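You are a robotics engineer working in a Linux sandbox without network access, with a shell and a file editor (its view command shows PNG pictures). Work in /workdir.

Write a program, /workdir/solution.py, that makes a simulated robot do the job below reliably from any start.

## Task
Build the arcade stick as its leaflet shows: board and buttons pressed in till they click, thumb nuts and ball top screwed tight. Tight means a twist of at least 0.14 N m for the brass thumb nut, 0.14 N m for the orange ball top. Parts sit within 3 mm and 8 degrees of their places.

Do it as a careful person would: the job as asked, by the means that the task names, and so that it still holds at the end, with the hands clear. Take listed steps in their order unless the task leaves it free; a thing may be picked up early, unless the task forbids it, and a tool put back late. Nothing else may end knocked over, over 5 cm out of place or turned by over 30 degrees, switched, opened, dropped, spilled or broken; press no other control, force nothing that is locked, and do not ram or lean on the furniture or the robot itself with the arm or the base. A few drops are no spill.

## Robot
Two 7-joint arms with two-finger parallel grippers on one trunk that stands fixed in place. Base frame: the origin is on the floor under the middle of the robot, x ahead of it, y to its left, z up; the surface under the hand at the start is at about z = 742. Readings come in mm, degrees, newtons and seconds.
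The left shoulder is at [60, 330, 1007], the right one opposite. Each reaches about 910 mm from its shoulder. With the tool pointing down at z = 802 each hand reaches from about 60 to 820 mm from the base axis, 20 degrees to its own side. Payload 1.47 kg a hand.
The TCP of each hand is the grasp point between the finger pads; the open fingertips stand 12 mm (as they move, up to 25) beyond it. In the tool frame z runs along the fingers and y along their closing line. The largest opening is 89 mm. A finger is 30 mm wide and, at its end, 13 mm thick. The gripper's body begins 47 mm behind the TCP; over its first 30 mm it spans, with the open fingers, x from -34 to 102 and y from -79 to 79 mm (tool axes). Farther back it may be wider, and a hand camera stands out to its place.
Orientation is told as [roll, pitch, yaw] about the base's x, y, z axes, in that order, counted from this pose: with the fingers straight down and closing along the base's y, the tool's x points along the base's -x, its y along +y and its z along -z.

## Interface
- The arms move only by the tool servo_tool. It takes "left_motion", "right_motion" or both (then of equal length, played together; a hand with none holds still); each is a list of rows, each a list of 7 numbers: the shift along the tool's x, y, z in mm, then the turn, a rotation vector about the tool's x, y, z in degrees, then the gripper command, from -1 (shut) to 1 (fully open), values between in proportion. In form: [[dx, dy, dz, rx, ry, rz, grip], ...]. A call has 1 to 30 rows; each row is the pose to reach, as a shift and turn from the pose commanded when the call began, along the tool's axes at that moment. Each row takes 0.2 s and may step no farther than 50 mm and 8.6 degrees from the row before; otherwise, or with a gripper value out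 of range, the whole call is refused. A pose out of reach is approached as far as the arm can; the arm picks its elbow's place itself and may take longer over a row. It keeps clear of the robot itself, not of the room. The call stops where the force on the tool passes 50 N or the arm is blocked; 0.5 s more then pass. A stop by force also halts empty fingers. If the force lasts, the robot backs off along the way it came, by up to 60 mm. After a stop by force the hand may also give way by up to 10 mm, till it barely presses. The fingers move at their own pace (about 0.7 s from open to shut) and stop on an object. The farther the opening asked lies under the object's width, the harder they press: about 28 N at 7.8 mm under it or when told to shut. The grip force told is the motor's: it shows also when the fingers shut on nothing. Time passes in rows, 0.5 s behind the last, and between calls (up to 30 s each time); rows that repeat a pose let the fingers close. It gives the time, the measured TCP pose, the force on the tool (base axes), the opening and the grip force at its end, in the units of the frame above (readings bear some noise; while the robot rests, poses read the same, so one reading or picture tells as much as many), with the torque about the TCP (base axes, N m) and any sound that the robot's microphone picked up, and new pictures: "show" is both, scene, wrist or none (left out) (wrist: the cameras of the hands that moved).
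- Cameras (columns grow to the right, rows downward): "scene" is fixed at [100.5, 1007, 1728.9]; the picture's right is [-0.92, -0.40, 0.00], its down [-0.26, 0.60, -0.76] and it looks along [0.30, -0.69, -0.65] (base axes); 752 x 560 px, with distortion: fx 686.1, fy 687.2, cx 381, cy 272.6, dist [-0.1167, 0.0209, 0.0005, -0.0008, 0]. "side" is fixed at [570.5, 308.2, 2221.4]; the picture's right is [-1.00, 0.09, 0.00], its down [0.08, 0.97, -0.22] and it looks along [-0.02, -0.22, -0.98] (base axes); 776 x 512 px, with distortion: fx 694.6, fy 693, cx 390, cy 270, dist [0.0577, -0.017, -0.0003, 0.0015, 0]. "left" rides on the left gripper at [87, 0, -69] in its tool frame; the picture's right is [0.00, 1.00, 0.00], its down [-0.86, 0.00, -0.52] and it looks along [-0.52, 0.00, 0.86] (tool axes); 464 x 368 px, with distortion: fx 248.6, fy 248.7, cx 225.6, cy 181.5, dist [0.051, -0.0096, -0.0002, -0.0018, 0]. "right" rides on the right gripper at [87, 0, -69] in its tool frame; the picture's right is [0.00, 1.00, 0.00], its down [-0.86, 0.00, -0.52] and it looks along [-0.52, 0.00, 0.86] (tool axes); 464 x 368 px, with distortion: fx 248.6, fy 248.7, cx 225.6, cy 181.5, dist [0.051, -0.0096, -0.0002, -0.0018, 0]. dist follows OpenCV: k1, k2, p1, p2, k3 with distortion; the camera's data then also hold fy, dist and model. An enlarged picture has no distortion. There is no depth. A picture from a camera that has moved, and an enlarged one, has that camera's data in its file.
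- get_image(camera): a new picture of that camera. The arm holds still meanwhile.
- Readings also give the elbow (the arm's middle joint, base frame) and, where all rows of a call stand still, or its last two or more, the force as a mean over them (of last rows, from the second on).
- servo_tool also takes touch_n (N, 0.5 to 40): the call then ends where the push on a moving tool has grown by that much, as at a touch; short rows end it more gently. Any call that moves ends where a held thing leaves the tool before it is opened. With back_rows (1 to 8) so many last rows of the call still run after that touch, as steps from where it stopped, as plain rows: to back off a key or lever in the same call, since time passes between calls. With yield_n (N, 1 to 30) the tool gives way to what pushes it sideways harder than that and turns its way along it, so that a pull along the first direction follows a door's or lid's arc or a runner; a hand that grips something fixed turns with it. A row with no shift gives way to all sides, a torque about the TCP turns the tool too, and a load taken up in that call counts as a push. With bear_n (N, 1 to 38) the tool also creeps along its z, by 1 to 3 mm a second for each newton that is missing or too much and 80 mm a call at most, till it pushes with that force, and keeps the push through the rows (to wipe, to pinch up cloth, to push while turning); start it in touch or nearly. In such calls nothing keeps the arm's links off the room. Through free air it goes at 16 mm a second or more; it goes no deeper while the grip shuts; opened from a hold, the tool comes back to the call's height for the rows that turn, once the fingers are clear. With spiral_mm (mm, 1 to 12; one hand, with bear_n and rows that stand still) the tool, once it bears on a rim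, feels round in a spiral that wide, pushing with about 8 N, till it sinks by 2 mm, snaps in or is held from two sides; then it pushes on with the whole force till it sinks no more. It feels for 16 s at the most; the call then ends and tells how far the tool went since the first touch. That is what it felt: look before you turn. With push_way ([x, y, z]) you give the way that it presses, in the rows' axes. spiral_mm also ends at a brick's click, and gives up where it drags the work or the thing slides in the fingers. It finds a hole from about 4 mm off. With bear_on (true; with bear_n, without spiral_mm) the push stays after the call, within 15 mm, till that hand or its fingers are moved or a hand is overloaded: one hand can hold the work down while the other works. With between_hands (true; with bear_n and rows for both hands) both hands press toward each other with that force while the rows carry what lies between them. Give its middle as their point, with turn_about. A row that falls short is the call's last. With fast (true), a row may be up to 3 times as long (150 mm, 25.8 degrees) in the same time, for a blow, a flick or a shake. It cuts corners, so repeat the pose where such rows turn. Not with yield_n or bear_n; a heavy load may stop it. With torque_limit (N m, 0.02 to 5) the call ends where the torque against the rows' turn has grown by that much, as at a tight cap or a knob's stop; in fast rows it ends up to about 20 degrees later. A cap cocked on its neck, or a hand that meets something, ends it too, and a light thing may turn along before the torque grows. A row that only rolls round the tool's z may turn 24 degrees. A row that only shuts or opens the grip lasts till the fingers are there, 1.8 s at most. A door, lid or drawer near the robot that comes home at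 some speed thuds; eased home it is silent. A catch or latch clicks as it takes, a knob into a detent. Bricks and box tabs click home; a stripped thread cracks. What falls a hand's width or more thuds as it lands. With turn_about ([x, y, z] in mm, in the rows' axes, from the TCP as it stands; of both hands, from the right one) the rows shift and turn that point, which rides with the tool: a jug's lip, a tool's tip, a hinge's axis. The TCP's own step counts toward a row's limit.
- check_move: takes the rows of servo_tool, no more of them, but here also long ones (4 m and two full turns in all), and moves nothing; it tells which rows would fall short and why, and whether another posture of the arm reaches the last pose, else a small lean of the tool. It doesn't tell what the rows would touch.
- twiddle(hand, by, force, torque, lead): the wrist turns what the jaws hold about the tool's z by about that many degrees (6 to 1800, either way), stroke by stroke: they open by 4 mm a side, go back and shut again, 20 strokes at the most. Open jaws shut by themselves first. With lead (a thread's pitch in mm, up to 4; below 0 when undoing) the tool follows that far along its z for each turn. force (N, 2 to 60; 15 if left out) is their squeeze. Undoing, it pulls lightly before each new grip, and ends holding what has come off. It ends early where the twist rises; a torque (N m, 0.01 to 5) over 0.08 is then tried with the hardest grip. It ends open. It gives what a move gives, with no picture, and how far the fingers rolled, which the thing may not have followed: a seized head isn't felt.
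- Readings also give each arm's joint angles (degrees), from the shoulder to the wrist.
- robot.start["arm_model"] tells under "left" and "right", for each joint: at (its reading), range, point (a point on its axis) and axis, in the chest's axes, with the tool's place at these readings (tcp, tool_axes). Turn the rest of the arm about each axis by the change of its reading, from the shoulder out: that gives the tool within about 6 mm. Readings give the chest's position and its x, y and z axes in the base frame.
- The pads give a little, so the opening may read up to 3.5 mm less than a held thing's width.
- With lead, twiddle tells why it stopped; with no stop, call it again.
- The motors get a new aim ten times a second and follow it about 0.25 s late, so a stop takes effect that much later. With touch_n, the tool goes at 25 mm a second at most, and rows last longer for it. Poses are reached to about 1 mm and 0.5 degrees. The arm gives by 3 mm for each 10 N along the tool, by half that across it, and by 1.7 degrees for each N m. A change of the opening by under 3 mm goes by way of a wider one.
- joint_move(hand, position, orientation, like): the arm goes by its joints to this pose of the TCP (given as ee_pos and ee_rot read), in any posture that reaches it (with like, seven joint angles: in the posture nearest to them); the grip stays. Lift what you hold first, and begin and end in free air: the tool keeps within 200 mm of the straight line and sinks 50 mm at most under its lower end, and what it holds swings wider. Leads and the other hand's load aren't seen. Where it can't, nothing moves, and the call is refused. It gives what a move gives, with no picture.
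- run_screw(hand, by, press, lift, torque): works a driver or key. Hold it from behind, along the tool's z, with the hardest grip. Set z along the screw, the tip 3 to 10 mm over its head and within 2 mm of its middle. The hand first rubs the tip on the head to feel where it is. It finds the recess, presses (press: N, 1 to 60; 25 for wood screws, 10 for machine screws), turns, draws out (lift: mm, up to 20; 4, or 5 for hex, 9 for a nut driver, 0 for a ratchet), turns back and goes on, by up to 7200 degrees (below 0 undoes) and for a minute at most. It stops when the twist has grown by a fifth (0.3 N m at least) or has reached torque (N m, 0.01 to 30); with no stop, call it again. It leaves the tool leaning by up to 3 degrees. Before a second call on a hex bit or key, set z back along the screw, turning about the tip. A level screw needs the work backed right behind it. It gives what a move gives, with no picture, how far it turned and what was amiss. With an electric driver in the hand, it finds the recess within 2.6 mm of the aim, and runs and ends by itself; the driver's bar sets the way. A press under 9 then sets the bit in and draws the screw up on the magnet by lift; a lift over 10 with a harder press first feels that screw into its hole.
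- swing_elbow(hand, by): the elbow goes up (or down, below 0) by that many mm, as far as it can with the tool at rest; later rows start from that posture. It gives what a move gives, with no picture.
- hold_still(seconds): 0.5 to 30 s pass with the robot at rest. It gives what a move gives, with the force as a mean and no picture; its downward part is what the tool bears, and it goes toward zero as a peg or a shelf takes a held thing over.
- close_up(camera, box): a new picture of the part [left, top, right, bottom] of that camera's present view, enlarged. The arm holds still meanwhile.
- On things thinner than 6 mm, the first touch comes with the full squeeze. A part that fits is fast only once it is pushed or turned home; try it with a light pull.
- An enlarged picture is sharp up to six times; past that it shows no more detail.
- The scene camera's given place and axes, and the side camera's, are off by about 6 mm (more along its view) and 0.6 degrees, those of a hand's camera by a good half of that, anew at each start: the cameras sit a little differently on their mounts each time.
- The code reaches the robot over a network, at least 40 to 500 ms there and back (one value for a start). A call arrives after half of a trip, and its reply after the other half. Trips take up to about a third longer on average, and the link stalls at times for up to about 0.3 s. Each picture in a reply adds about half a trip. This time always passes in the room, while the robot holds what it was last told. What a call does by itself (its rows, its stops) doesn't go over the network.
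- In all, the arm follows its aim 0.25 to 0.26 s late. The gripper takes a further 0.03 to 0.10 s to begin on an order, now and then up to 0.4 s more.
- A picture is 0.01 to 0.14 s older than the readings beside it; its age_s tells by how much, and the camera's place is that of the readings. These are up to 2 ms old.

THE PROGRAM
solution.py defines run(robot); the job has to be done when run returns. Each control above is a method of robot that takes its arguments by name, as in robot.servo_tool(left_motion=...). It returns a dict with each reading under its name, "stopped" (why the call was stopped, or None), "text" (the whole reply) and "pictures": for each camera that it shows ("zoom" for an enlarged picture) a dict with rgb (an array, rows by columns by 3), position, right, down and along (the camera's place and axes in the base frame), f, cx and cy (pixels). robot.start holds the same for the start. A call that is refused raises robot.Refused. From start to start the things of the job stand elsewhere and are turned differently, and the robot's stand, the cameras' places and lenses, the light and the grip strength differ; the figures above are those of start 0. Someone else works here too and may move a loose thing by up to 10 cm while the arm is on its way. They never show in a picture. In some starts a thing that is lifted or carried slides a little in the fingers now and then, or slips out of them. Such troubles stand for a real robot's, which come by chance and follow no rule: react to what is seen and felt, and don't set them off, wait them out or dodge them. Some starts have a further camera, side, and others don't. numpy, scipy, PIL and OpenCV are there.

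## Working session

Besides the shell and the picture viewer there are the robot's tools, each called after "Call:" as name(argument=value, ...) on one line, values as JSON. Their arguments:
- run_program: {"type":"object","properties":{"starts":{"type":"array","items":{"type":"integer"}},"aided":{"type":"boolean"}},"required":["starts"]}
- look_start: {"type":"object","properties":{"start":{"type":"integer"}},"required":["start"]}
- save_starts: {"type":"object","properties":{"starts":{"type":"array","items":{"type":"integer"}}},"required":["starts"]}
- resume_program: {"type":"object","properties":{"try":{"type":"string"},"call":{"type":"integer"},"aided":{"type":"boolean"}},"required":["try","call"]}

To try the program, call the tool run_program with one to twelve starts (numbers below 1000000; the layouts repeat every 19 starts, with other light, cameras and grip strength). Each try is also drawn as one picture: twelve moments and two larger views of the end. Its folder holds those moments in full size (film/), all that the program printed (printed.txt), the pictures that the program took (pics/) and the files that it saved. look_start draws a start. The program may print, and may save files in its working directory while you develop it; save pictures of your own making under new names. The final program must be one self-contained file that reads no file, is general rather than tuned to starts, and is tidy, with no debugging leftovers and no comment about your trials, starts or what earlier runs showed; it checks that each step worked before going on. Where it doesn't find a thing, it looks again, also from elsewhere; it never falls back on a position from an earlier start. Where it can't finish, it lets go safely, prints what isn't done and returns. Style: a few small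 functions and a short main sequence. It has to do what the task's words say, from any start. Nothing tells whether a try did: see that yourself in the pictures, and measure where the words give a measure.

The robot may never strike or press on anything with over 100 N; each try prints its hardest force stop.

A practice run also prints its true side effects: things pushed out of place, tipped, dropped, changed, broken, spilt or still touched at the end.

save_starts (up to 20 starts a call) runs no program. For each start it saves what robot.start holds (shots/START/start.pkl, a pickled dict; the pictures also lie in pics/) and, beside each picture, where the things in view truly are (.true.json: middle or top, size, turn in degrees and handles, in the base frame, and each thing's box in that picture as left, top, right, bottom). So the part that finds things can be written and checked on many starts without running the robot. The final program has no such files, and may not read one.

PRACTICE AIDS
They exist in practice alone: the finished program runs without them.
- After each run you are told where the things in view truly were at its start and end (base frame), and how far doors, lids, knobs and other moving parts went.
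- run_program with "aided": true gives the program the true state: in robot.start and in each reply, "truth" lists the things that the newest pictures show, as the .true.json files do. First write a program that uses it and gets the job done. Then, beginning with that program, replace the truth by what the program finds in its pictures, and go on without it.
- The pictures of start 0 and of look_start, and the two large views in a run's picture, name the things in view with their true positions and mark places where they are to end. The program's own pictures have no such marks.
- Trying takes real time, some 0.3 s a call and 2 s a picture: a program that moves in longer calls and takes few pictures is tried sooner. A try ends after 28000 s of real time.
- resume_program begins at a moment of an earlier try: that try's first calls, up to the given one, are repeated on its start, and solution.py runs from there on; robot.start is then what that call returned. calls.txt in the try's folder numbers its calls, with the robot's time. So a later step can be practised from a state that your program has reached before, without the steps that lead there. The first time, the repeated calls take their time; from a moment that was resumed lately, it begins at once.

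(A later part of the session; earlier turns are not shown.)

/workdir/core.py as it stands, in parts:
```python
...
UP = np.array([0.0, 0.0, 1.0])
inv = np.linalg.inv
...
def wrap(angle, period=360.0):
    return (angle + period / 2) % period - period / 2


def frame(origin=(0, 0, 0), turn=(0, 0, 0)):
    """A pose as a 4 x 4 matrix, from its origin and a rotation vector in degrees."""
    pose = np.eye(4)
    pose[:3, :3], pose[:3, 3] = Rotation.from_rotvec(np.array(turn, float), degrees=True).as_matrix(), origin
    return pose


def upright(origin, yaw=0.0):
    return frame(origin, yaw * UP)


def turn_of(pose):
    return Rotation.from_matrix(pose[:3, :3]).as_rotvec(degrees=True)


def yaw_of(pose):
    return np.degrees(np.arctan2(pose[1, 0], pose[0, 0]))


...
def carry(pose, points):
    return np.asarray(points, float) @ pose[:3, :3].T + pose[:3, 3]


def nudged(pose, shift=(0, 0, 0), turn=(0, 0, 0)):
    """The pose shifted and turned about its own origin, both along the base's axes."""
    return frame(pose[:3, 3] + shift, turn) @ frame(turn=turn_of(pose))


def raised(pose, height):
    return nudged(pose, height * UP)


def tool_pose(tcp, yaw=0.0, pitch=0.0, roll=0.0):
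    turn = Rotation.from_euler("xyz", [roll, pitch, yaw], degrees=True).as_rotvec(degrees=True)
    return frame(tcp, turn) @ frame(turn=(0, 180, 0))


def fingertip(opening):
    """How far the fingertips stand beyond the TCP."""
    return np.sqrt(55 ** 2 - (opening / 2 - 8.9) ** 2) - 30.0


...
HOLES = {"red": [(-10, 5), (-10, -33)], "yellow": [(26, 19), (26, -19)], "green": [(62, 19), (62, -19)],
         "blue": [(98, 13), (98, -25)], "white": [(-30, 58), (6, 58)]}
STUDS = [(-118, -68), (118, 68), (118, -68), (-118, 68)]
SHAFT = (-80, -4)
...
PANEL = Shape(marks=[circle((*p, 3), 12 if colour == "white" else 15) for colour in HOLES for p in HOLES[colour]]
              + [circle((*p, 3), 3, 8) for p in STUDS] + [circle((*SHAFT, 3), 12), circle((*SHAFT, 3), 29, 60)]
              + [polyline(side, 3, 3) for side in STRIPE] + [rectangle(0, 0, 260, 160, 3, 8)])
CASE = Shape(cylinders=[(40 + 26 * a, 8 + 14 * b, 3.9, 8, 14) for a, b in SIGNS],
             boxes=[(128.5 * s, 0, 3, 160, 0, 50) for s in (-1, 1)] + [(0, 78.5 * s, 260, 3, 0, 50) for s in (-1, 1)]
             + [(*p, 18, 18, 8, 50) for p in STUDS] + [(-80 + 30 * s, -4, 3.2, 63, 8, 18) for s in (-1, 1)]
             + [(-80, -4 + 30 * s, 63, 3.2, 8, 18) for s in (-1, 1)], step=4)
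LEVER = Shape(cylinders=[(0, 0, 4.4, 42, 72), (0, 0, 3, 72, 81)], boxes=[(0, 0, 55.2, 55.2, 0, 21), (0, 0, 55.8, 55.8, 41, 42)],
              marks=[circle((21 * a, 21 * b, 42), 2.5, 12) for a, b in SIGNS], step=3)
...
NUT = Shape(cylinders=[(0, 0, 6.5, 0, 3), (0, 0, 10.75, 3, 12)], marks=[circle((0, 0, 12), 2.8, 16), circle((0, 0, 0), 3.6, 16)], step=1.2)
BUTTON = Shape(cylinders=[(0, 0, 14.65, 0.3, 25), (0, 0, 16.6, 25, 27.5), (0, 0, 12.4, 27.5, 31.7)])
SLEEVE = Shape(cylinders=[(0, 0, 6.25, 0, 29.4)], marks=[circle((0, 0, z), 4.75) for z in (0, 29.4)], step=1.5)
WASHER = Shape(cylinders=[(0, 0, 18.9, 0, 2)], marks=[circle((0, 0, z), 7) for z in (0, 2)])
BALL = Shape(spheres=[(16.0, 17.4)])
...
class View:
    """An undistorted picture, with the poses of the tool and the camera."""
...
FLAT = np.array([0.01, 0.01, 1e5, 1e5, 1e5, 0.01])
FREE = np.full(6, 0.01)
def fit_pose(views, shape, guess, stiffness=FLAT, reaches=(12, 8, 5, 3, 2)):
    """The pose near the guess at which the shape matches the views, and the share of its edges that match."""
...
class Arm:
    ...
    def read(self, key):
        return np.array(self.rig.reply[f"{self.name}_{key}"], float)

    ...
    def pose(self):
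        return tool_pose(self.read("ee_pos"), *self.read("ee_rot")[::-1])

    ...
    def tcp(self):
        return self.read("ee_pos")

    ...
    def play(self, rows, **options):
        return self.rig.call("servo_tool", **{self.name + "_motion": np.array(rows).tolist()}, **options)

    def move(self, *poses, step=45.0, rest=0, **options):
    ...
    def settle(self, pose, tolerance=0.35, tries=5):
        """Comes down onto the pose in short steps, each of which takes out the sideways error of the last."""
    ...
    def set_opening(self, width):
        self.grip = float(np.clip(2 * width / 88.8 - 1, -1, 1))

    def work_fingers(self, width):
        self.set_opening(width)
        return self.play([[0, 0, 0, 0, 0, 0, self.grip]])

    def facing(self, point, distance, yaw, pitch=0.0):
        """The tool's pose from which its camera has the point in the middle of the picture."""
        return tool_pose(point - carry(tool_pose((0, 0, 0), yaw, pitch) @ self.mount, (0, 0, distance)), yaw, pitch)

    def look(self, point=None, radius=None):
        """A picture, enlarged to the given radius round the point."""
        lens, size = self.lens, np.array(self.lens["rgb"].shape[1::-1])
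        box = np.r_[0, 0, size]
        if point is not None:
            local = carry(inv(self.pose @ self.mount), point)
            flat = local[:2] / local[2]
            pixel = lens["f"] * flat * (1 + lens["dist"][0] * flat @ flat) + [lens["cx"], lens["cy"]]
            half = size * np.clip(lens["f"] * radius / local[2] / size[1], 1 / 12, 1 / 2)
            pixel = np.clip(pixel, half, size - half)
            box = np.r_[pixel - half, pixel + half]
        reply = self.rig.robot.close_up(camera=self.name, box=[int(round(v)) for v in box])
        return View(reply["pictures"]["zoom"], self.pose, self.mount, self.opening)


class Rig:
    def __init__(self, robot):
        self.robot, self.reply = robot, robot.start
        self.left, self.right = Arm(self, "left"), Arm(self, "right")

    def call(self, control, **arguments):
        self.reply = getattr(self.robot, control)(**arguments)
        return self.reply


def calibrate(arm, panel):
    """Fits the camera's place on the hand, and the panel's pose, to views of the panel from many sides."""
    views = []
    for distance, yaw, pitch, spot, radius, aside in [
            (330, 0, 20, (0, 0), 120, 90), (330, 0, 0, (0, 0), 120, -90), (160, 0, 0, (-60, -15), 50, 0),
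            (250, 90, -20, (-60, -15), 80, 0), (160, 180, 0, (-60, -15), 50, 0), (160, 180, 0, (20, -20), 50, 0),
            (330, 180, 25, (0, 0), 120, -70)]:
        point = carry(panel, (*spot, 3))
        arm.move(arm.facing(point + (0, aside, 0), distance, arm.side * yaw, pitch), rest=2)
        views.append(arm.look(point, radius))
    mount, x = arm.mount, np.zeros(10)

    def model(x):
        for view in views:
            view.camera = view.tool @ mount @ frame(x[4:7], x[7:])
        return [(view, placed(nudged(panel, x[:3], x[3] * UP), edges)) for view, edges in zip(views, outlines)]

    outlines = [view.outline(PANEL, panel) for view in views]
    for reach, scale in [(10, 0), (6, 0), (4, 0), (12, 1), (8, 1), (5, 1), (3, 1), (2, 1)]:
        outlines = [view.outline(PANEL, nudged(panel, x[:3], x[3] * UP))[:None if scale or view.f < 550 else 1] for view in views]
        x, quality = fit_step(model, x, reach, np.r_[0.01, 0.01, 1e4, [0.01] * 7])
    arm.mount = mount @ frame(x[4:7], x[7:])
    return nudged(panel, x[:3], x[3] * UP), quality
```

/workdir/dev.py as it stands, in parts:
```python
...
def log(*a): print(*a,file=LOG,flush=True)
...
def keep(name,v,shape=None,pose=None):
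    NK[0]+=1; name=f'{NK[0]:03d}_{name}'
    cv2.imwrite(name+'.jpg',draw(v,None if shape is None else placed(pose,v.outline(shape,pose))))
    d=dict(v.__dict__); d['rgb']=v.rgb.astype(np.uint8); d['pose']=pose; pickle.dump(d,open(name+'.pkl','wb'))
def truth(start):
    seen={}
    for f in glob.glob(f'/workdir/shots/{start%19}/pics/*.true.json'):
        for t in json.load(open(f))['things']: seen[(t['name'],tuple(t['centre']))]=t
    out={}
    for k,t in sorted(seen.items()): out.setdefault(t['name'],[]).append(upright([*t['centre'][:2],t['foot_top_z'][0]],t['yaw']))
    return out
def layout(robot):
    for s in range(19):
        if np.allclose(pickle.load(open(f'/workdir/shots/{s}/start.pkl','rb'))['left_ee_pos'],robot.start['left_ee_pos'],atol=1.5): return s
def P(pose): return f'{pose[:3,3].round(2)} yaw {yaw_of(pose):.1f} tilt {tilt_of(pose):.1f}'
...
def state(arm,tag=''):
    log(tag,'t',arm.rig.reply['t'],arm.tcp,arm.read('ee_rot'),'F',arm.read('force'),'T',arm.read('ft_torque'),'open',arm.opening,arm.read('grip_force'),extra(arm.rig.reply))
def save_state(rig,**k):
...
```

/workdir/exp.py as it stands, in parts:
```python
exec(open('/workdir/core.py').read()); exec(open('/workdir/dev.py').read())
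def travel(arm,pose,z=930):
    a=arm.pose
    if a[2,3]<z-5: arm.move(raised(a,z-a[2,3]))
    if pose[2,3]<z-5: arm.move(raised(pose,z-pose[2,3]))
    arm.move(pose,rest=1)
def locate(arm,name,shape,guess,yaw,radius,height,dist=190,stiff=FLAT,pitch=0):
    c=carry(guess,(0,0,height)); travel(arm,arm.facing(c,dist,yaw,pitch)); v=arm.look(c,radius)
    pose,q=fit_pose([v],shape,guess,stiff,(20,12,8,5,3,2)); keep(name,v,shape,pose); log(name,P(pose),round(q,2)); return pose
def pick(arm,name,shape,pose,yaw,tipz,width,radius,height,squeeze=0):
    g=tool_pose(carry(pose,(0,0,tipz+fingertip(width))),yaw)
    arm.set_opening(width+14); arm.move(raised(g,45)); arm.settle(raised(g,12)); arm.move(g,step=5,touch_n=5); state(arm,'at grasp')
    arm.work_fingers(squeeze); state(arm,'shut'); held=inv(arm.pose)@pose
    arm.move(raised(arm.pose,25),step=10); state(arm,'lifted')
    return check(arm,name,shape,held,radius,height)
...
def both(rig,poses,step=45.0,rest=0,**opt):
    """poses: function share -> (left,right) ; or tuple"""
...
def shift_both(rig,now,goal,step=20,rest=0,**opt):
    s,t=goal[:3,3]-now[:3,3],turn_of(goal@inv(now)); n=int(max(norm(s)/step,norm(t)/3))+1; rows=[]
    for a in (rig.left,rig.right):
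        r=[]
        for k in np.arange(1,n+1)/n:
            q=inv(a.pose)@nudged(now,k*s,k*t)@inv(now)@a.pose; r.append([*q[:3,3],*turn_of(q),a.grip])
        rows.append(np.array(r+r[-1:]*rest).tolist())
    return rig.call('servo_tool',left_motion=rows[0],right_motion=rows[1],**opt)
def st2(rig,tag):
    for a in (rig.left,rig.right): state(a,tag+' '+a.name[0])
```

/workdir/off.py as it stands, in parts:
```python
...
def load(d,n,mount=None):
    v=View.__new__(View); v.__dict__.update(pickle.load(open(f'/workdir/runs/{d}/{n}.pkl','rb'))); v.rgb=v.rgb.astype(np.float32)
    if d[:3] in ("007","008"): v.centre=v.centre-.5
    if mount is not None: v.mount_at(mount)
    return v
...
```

```bash
cd /workdir && df -h . | tail -1
python3 - <<'EOF'
import pickle
d=pickle.load(open('/workdir/shots/0/start.pkl','rb'))
for n in ('left','right'):
    m=d['arm_model'][n]
    print(n,{k:(v if k!='joints' else [(j['at'],j['range']) for j in v]) for k,v in m.items()} if isinstance(m,dict) else m)
EOF
python3 - <<'EOF'
import re
s=open('/workdir/core.py').read()
old=s[s.index("    def look(self, point=None"):s.index("class Rig:")]
new='''    def picture(self, box):
        """An enlarged picture of the box, which is given in shares of the camera's width and height."""
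        box = np.round(box * np.tile(self.lens["rgb"].shape[1::-1], 2))
        reply = self.rig.robot.close_up(camera=self.name, box=[int(v) for v in box])
        return View(reply["pictures"]["zoom"], self.pose, self.mount, self.opening)

    def look(self, point=None, radius=None):
        """A picture of the whole view, or of the given radius round the point."""
        if point is None:
            return self.picture([0, 0, 1, 1])
        lens, size = self.lens, np.array(self.lens["rgb"].shape[1::-1])
        local = carry(inv(self.pose @ self.mount), point)
        flat = local[:2] / local[2]
        middle = (lens["f"] * flat * (1 + lens["dist"][0] * flat @ flat) + [lens["cx"], lens["cy"]]) / size
        half = np.clip(lens["f"] * radius / local[2] / size[1], 1 / 12, 1 / 2)
        middle = np.clip(middle, half, 1 - half)
        return self.picture(np.r_[middle - half, middle + half])


'''
s=s.replace(old,new).replace("    return nudged(panel, x[:3], x[3] * UP), quality","    arm.calib_views = views\n    return nudged(panel, x[:3], x[3] * UP), quality")
open('/workdir/core.py','w').write(s)
EOF
cat >> dev.py <<'EOF'
def pack(v):
    d=dict(v.__dict__); d['rgb']=cv2.imencode('.png',v.rgb.astype(np.uint8))[1]; return d
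def unpack(d):
    v=View.__new__(View); v.__dict__.update(d); v.rgb=cv2.imdecode(d['rgb'],1).astype(np.float32); return v
T0=time.time()
EOF
sed -i "s/log(tag,'t',arm.rig.reply\['t'\]/log(tag,f'[{time.time()-T0:.0f}] t',arm.rig.reply['t']/" dev.py
cat > solution.py <<'EOF'
exec(open('/workdir/exp.py').read())
def hand(a,panel,gap,roll=5):
    s=a.side; t=tool_pose((0,0,0),90,0,-s*roll)
    t[:3,3]=np.array([-s*(130+gap),0,0])-carry(t,(0,s*44.4,9.5))
    return panel@t
def panel_on(rig,panel,case):
    L,R=rig.left,rig.right; L.grip=R.grip=1.0
    for a in (L,R): travel(a,raised(hand(a,panel,2),150))
    both(rig,[raised(hand(a,panel,2),45) for a in (L,R)],rest=1)
    both(rig,[hand(a,panel,2) for a in (L,R)],step=6,touch_n=5); st2(rig,'down')
    for k in range(5):
        f=(L.read('force')[1]-R.read('force')[1])/2
        if f>11: break
        both(rig,[a.pose@frame((0,-a.side*(5 if k==0 else (14-f)/3),0)) for a in (L,R)],step=2,rest=2); st2(rig,'in')
    def see(guess,tag):
        vs=[a.look() for a in (L,R)]; p,q=fit_pose(vs,PANEL,guess,FREE,(12,8,5,3,2))
        log(tag,P(p),q,'in case',P(inv(case)@p)); return p
    up=raised(panel,84); shift_both(rig,panel,up); p=see(up,'up')
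    goal=raised(case,104); shift_both(rig,p,goal,step=30,rest=2); p=see(goal,'over')
    goal=raised(case,70); shift_both(rig,p,goal,step=10,rest=2); p=see(goal,'near')
    shift_both(rig,p,raised(case,52.5),step=3,touch_n=6); st2(rig,'down')
    both(rig,[a.pose@frame((0,a.side*8,0)) for a in (L,R)],step=3,rest=1)
    both(rig,[raised(a.pose,70) for a in (L,R)],rest=2)
    p=see(raised(case,50),'placed'); both(rig,[raised(a.pose,60) for a in (L,R)]); L.move(tool_pose([380,420,1000]))
    return upright([*p[:2,3],792],yaw_of(p))
def over(R,p,spot,held,yaw=0,tag=''):
    def aim():
        goal=tool_pose((0,0,0),yaw); goal[:3,3]+=carry(p,spot)-(goal@held)[:3,3]; return goal
    travel(R,raised(aim(),25),900); v=R.look(); p,q=fit_pose([v],PANEL,p,FLAT,(6,4,3,2)); log('panel',P(p),round(q,2))
    R.settle(raised(aim(),2)); state(R,'above '+tag); return p,aim()
ZF=np.r_[1,1,.01,10,10,10]
def buttons(rig,p,T):
    R=rig.right
    for b,hole in list(zip(T['red arcade button'],HOLES['red']))+list(zip(T['yellow arcade button'],HOLES['yellow']))[:1]:
        b=locate(R,'button',BUTTON,b,0,30,16,170)
        held=pick(R,'button',BUTTON,b,0,19,33,26,18)
        yaw=0 if hole[0]<0 else -90
        p,goal=over(R,p,(*hole,3),held,yaw)
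        keep('above',R.look(carry(p,(*hole,15)),35),BUTTON,R.pose@held)
        R.move(raised(goal,-17),step=3,touch_n=5); state(R,'touch'); log('button at',P(inv(p)@R.pose@held))
        R.work_fingers(40); R.move(raised(R.pose,30),rest=2)
        v=R.look(carry(p,(*hole,5)),35); b,q=fit_pose([v],BUTTON,p@upright((*hole,-15)),ZF,(30,20,12,8,5,3,2)); keep('rel',v,BUTTON,b); log('rests at',P(inv(p)@b),q)
        R.work_fingers(0); z=carry(b,(0,0,32+24.4))[2]
        R.move(tool_pose([*carry(p,(*hole,0))[:2],z+2],yaw),rest=1)
        for k in range(10):
            R.play([[0,0,2.5,0,0,0,-1]]*2); state(R,f'press {k} tip {R.tcp[2]-24.4-p[2,3]:.1f}')
            if R.read('force')[2]>32: break
        R.set_opening(45); R.move(raised(R.pose,40),rest=2)
        v=R.look(carry(p,(*hole,5)),35); b,q=fit_pose([v],BUTTON,p@upright((*hole,-22)),ZF,(30,20,12,8,5,3,2)); keep('rel',v,BUTTON,b); log('rests at',P(inv(p)@b),q)
def fast_screw(R,axis,width,lead,n):
    for k in range(n):
        start=tool_pose([*axis[:2],R.tcp[2]],-30); R.set_opening(width+9)
        if k==0: R.move(start,rest=1)
        o=inv(R.pose)@start; op=R.grip; R.set_opening(width-4); sh=R.grip
        rows=[[*o[:3,3],*turn_of(o),sh]]*3
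        for j in range(1,11):
            q=o@frame((0,0,lead*j/15),(0,0,23.9*j)); rows.append([*q[:3,3],*turn_of(q),sh])
        r=R.play(rows,torque_limit=0.07); state(R,f'stroke {k}')
        if r['stopped']: return
        R.grip=op; back=tool_pose([*axis[:2],R.tcp[2]],-30); o=inv(R.pose)@back
        a=(yaw_of(back)-yaw_of(R.pose))%360
        R.play([[0,0,0,0,0,0,op]]*2+[[0,0,0,0,0,-a*j/11,op] for j in range(1,12)]); log('  back',R.tcp,R.read('joint angles'))
def nut(rig,p,T):
    R=rig.right
    n=min(T['brass thumb nut'],key=lambda n:n[1,3])
    n=locate(R,'nut',NUT,n,0,18,6,160)
    held=pick(R,'nut',NUT,n,0,3.5,21.5,18,6)
    p,goal=over(R,p,(*STUDS[1],16),held,-30)
    R.play([[0,0,0,0,0,0,-1]]*8,bear_n=3,yield_n=1); state(R,'bear'); log('nut at',P(inv(p)@R.pose@held))
    R.play([[0,0,0,0,0,0,-1]]*8,bear_n=3,yield_n=1); state(R,'bear'); log('nut at',P(inv(p)@R.pose@held))
    axis=carry(p,(*STUDS[1],0))
    R.play([[0,0,0,0,0,20*j,-1] for j in range(1,4)]); state(R,'start')
    fast_screw(R,axis,21.5,0.8,16)
    v=R.look(carry(p,(*STUDS[1],9)),20); b,q=fit_pose([v],NUT,p@upright((*STUDS[1],3)),ZF,(30,20,12,8,5,3,2)); keep('nut',v,NUT,b); log('nut at',P(inv(p)@b),q)
    rig.call('twiddle',hand='right',by=720,force=15,lead=0.8,torque=0.17); state(R,'twiddle')
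    R.work_fingers(0)
    for k in range(14):
        R.play([[0,0,0,0,0,4,-1]]*4); state(R,f'turn {k}')
    R.work_fingers(34); R.move(raised(R.pose,60),rest=2); v=R.look(); p,q=fit_pose([v],PANEL,p); log('panel',P(p),q)
def lever_in(rig,case,T):
    R=rig.right
    lv=T['lever unit'][0]; y=wrap(yaw_of(lv)+45,90)-45
    lv=locate(R,'lever',LEVER,lv,y,50,40,220); y=wrap(yaw_of(lv)-y,90)+y; lv=upright(lv[:3,3],y)
    held=pick(R,'lever',LEVER,lv,y,25,56,45,40)
    goal=case@upright((*SHAFT,8))@inv(held)
    travel(R,raised(goal,60)); R.settle(raised(goal,13))
    R.move(raised(goal,-3),step=3,touch_n=6); state(R,'in')
    R.work_fingers(68); R.move(raised(R.pose,80))
def top(rig,p,T,ball):
    L,R=rig.left,rig.right; R.move(tool_pose([380,-450,1000]))
    s=locate(L,'sleeve',SLEEVE,T['orange shaft sleeve'][0],0,25,15,170)
    held=pick(L,'sleeve',SLEEVE,s,0,15,12.5,22,15)
    p,goal=over(L,p,(*SHAFT,40),held); keep('above',L.look(carry(p,(*SHAFT,42)),30),LEVER,p@upright((*SHAFT,-43)))
    L.move(raised(goal,-44),step=4,touch_n=4); state(L,'in'); log('sleeve at',P(inv(p)@L.pose@held))
    L.work_fingers(30); L.move(raised(L.pose,50),rest=2)
    v=L.look(carry(p,(*SHAFT,20)),30); b,q=fit_pose([v],SLEEVE,p@upright((*SHAFT,-1)),ZF,(30,20,12,8,5,3,2)); keep('sleeve',v,SLEEVE,b); log('rests at',P(inv(p)@b),q)
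    s=locate(L,'washer',WASHER,T['black dust washer'][0],0,28,1,170)
    held=pick(L,'washer',WASHER,s,0,-2,37.8,26,1)
    p,goal=over(L,p,(*SHAFT,40),held); keep('above',L.look(carry(p,(*SHAFT,42)),30),WASHER,L.pose@held)
    L.move(raised(goal,-38),step=4,touch_n=4); state(L,'in'); log('washer at',P(inv(p)@L.pose@held))
    L.work_fingers(50); L.move(raised(L.pose,60),rest=2)
    v=L.look(carry(p,(*SHAFT,10)),30); b,q=fit_pose([v],WASHER,p@upright((*SHAFT,3)),ZF,(30,20,12,8,5,3,2)); keep('washer',v,WASHER,b); log('rests at',P(inv(p)@b),q)
    s=locate(L,'ball',BALL,upright([*ball,742]),0,45,16,200); s=locate(L,'ball',BALL,s,0,28,16,170)
    held=pick(L,'ball',BALL,s,0,8,34.8,26,16); held[:3,:3]=inv(L.pose)[:3,:3]
    p,goal=over(L,p,(*SHAFT,40),held); keep('above',L.look(carry(p,(*SHAFT,50)),30),BALL,L.pose@held)
    for k in range(2):
        L.play([[0,0,0,0,0,0,-1]]*8,bear_n=3,yield_n=1); state(L,'bear'); log('ball at',P(inv(p)@L.pose@held))
    for k in range(6):
        r=rig.call('twiddle',hand='left',by=720,force=15,lead=1.0,torque=0.17); state(L,'twiddle')
        v=L.look(carry(p,(*SHAFT,48)),30); b,q=fit_pose([v],BALL,p@upright((*SHAFT,30)),ZF,(40,30,20,12,8,5,3,2)); keep('ball',v,BALL,b); log('ball at',P(inv(p)@b),q)
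        if 'twist' in r['text']: break
    L.work_fingers(0)
    for k in range(14):
        L.play([[0,0,0,0,0,4,-1]]*4); state(L,f'turn {k}')
    L.work_fingers(50); L.move(raised(L.pose,60),rest=2); keep('end',L.look())
def turn_case(rig,case):
    R=rig.right; g=tool_pose(carry(case,(0,-78.5 if yaw_of(case)<0 else 78.5,16+24.4)),-90+wrap(yaw_of(case)-90,180))
    R.set_opening(20); travel(R,raised(g,50)); R.move(g,step=5,touch_n=5); R.work_fingers(0); state(R,'wall'); held=inv(R.pose)@case
    R.move(raised(R.pose,20),step=5,rest=4); state(R,'lifted'); v=R.look(); c,q=fit_pose([v],CASE,R.pose@held,FREE,(20,12,8,5,3,2)); keep('case',v,CASE,c); log('case',P(c),q)
    R.move(raised(R.pose,70),step=15,rest=2); c=R.pose@held
    for k in range(1,7):
        R.move(c@upright((0,0,0),-30*k)@inv(held),step=15); state(R,f'turn {k}')
    v=R.look(); c,q=fit_pose([v],CASE,R.pose@held,FREE,(20,12,8,5,3,2)); keep('case',v,CASE,c); log('case',P(c),q)
    R.move(raised(R.pose,-95),step=5,touch_n=8); state(R,'down'); R.work_fingers(20); R.move(raised(R.pose,80))
def turn_panel(rig,panel,pitch=20):
    L=rig.left; rig.right.move(tool_pose([380,-450,1000]))
    w=68; t=tool_pose((0,0,0),0,pitch)
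    low=min([(15,0,fingertip(w)),(-15,0,fingertip(w))],key=lambda c:carry(t,c)[2]); log(low)
    t[:3,3]=np.array([-10,-45,-3.5])-carry(t,(low[0],0,low[2]))+[np.sign(carry(t,low)[0]-carry(t,(0,0,low[2]))[0])*5,0,0]
    g=panel@frame((-10,-45,0))@upright((0,0,0),180)@frame((10,45,0))@t
    L.set_opening(w+14); travel(L,raised(g,40)); L.settle(raised(g,12)); L.move(g,step=3,touch_n=4); state(L,'in'); keep('in',L.look(),PANEL,panel)
    L.work_fingers(0); state(L,'shut'); held=inv(L.pose)@panel
    def see():
        v=L.look(); c,q=fit_pose([v],PANEL,L.pose@held,FREE,(20,12,8,5,3,2)); keep('p',v,PANEL,c); log('panel',P(c),q)
    L.move(raised(L.pose,15),step=5,rest=3); state(L,'lifted'); see()
    L.move(raised(L.pose,60),step=15); c=L.pose@held
    for k in range(1,4):
        L.move(c@upright((0,0,0),60*k)@inv(held),step=15); state(L,f'turn {k}'); see()
    L.move(raised(L.pose,-78),step=5,touch_n=4); state(L,'down'); L.work_fingers(w+12); L.move(raised(L.pose,60),rest=2); keep('end',L.look())
def odd_nut(rig,T,s):
    L=rig.left; rig.right.move(tool_pose([380,-450,1000]))
    for f in glob.glob(f'/workdir/shots/{s}/pics/*.true.json'):
        for t in json.load(open(f))['things']:
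            if t['tilt']>10: c=np.array(t['centre'])
    log(c)
    for yaw in (0,60,120):
        travel(L,L.facing(c,170,yaw)); keep('odd',L.look(c,25)); keep('odd',L.look())
def run(robot):
    rig=Rig(robot); L,R=rig.left,rig.right; s=layout(robot); T=truth(s); views=[]; mounts={a.name:a.mount for a in (L,R)}
    for x,yl,yr in [(400,330,-100),(400,80,-380),(580,80,-380),(580,330,-100)]:
        both(rig,[tool_pose([x,yl,990]),tool_pose([x,yr,990])],rest=2); st2(rig,'survey')
        for a in (L,R):
            for box in [(0,0,1,1),(0,0,.5,.5),(.5,0,1,.5),(0,.5,.5,1),(.5,.5,1,1)]:
                v=a.picture(np.array(box)); v.arm,v.box=a.name,box; views.append(pack(v))
    R.move(tool_pose([400,-450,1000]))
    panel,q=calibrate(L,T['top panel'][0]); log(P(panel),q)
    L.move(raised(L.pose,60),tool_pose([380,400,1050],90),tool_pose([380,420,1000],0))
    panel,q=calibrate(R,T['top panel'][0]); log(P(panel),q); state(R,'calibrated')
    pickle.dump(dict(views=views,calib={a.name:[pack(v) for v in a.calib_views] for a in (L,R)},mounts0=mounts,mounts={a.name:a.mount for a in (L,R)},panel=panel),open('survey.pkl','wb'))
    R.move(raised(R.pose,40),tool_pose([400,-200,1050],-90),tool_pose([400,-200,1000]))
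    if s in (17,2,5,0): case=locate(R,'case',CASE,T['arcade stick case'][0],0,120,20,330,pitch=15)
    if s==17: buttons(rig,panel_on(rig,panel,case),T)
    if s==2: nut(rig,panel_on(rig,panel,case),T)
    if s==0: lever_in(rig,case,T); top(rig,panel_on(rig,panel,case),T,(614,388))
    if s==5: turn_case(rig,case)
    if s==12: turn_panel(rig,panel)
    if s in (10,11,13): odd_nut(rig,T,s)
    state(R,'end')
EOF
python3 -c "
exec(open('/workdir/solution.py').read())
for p in (20,):
  t=tool_pose((0,0,0),0,p); print(t[:3,:3])
T=truth(2); print([P(x) for x in T['brass thumb nut']])
"; rm -f log.txt
```

```text
/dev/vda        252G  1.8G   80G   3% /
left {'at': [39.91, -13.44, -13.49, 114.42, -3.17, 78.68, -152.6], 'range': [[-175.0, 175.0], [-116.0, 118.0], [-175.0, 175.0], [-3.0, 181.0], [-175.0, 175.0], [-95.0, 178.0], [-175.0, 175.0]], 'point': [[60.0, 330.0, 0.0], [60.0, 330.0, 0.0], [7.8, 373.7, 285.0], [53.7, 351.2, 296.8], [367.3, 193.5, 305.5], [367.3, 193.5, 305.5], [434.8, 158.5, 208.5]], 'axis': [[0.0, 0.0, -1.0], [0.6416, 0.7671, 0.0], [0.1783, -0.1491, -0.9726], [0.4499, 0.8915, -0.0542], [-0.8705, 0.4512, 0.1963], [0.4602, 0.8878, 0.0], [0.0, 0.0, 1.0]], 'slides': [False, False, False, False, False, False, False], 'tcp': [434.8, 158.5, 58.7], 'tool_axes': [[-1.0, -0.0001, 0.0], [-0.0001, 1.0, 0.0], [0.0, 0.0, -1.0]]}
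right {'at': [54.6, -10.42, -25.35, 116.91, -4.65, 72.59, -148.99], 'range': [[-175.0, 175.0], [-116.0, 118.0], [-175.0, 175.0], [-3.0, 181.0], [-175.0, 175.0], [-95.0, 178.0], [-175.0, 175.0]], 'point': [[60.0, -330.0, 0.0], [60.0, -330.0, 0.0], [29.3, -373.2, 288.2], [74.6, -348.2, 296.7], [377.8, -173.3, 267.9], [377.8, -173.3, 267.9], [442.9, -134.1, 170.9]], 'axis': [[0.0, 0.0, 1.0], [-0.8151, 0.5793, 0.0], [-0.1048, -0.1475, 0.9835], [-0.4927, 0.8668, 0.0775], [0.8178, 0.4916, -0.2993], [-0.5152, 0.8571, 0.0001], [-0.0001, 0.0, -1.0]], 'slides': [False, False, False, False, False, False, False], 'tcp': [442.9, -134.1, 21.1], 'tool_axes': [[-1.0, 0.0, 0.0001], [0.0, 1.0, 0.0], [-0.0001, 0.0, -1.0]]}
[[-0.94  0.   -0.34]
 [ 0.    1.    0.  ]
 [ 0.34  0.   -0.94]]
['[563. 409. 742.] yaw -149.0 tilt 0.0', '[ 581. -119.  742.] yaw 37.0 tilt 0.0', '[639. 164. 742.] yaw 18.0 tilt 0.0', '[652. 311. 742.] yaw -88.0 tilt 0.0']
```

```bash
cd /workdir && sed -i 's/w=68; t=tool_pose/w=74; t=tool_pose/; s/np.array(\[-10,-45,-3.5\])/np.array([-10,-43,-3.5])/; s/\[0\])\*5,0,0\]/[0])*7.5,0,0]/; s/frame((-10,-45,0))@upright((0,0,0),180)@frame((10,45,0))/frame((-10,-43,0))@upright((0,0,0),180)@frame((10,43,0))/; s/L.set_opening(w+14); travel/L.set_opening(w+10); travel/' solution.py && grep -n "43" solution.py | cut -c1-160
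```

```text
93:    p,goal=over(L,p,(*SHAFT,40),held); keep('above',L.look(carry(p,(*SHAFT,42)),30),LEVER,p@upright((*SHAFT,-43)))
129:    t[:3,3]=np.array([-10,-43,-3.5])-carry(t,(low[0],0,low[2]))+[np.sign(carry(t,low)[0]-carry(t,(0,0,low[2]))[0])*7.5,0,0]
130:    g=panel@frame((-10,-43,0))@upright((0,0,0),180)@frame((10,43,0))@t
```

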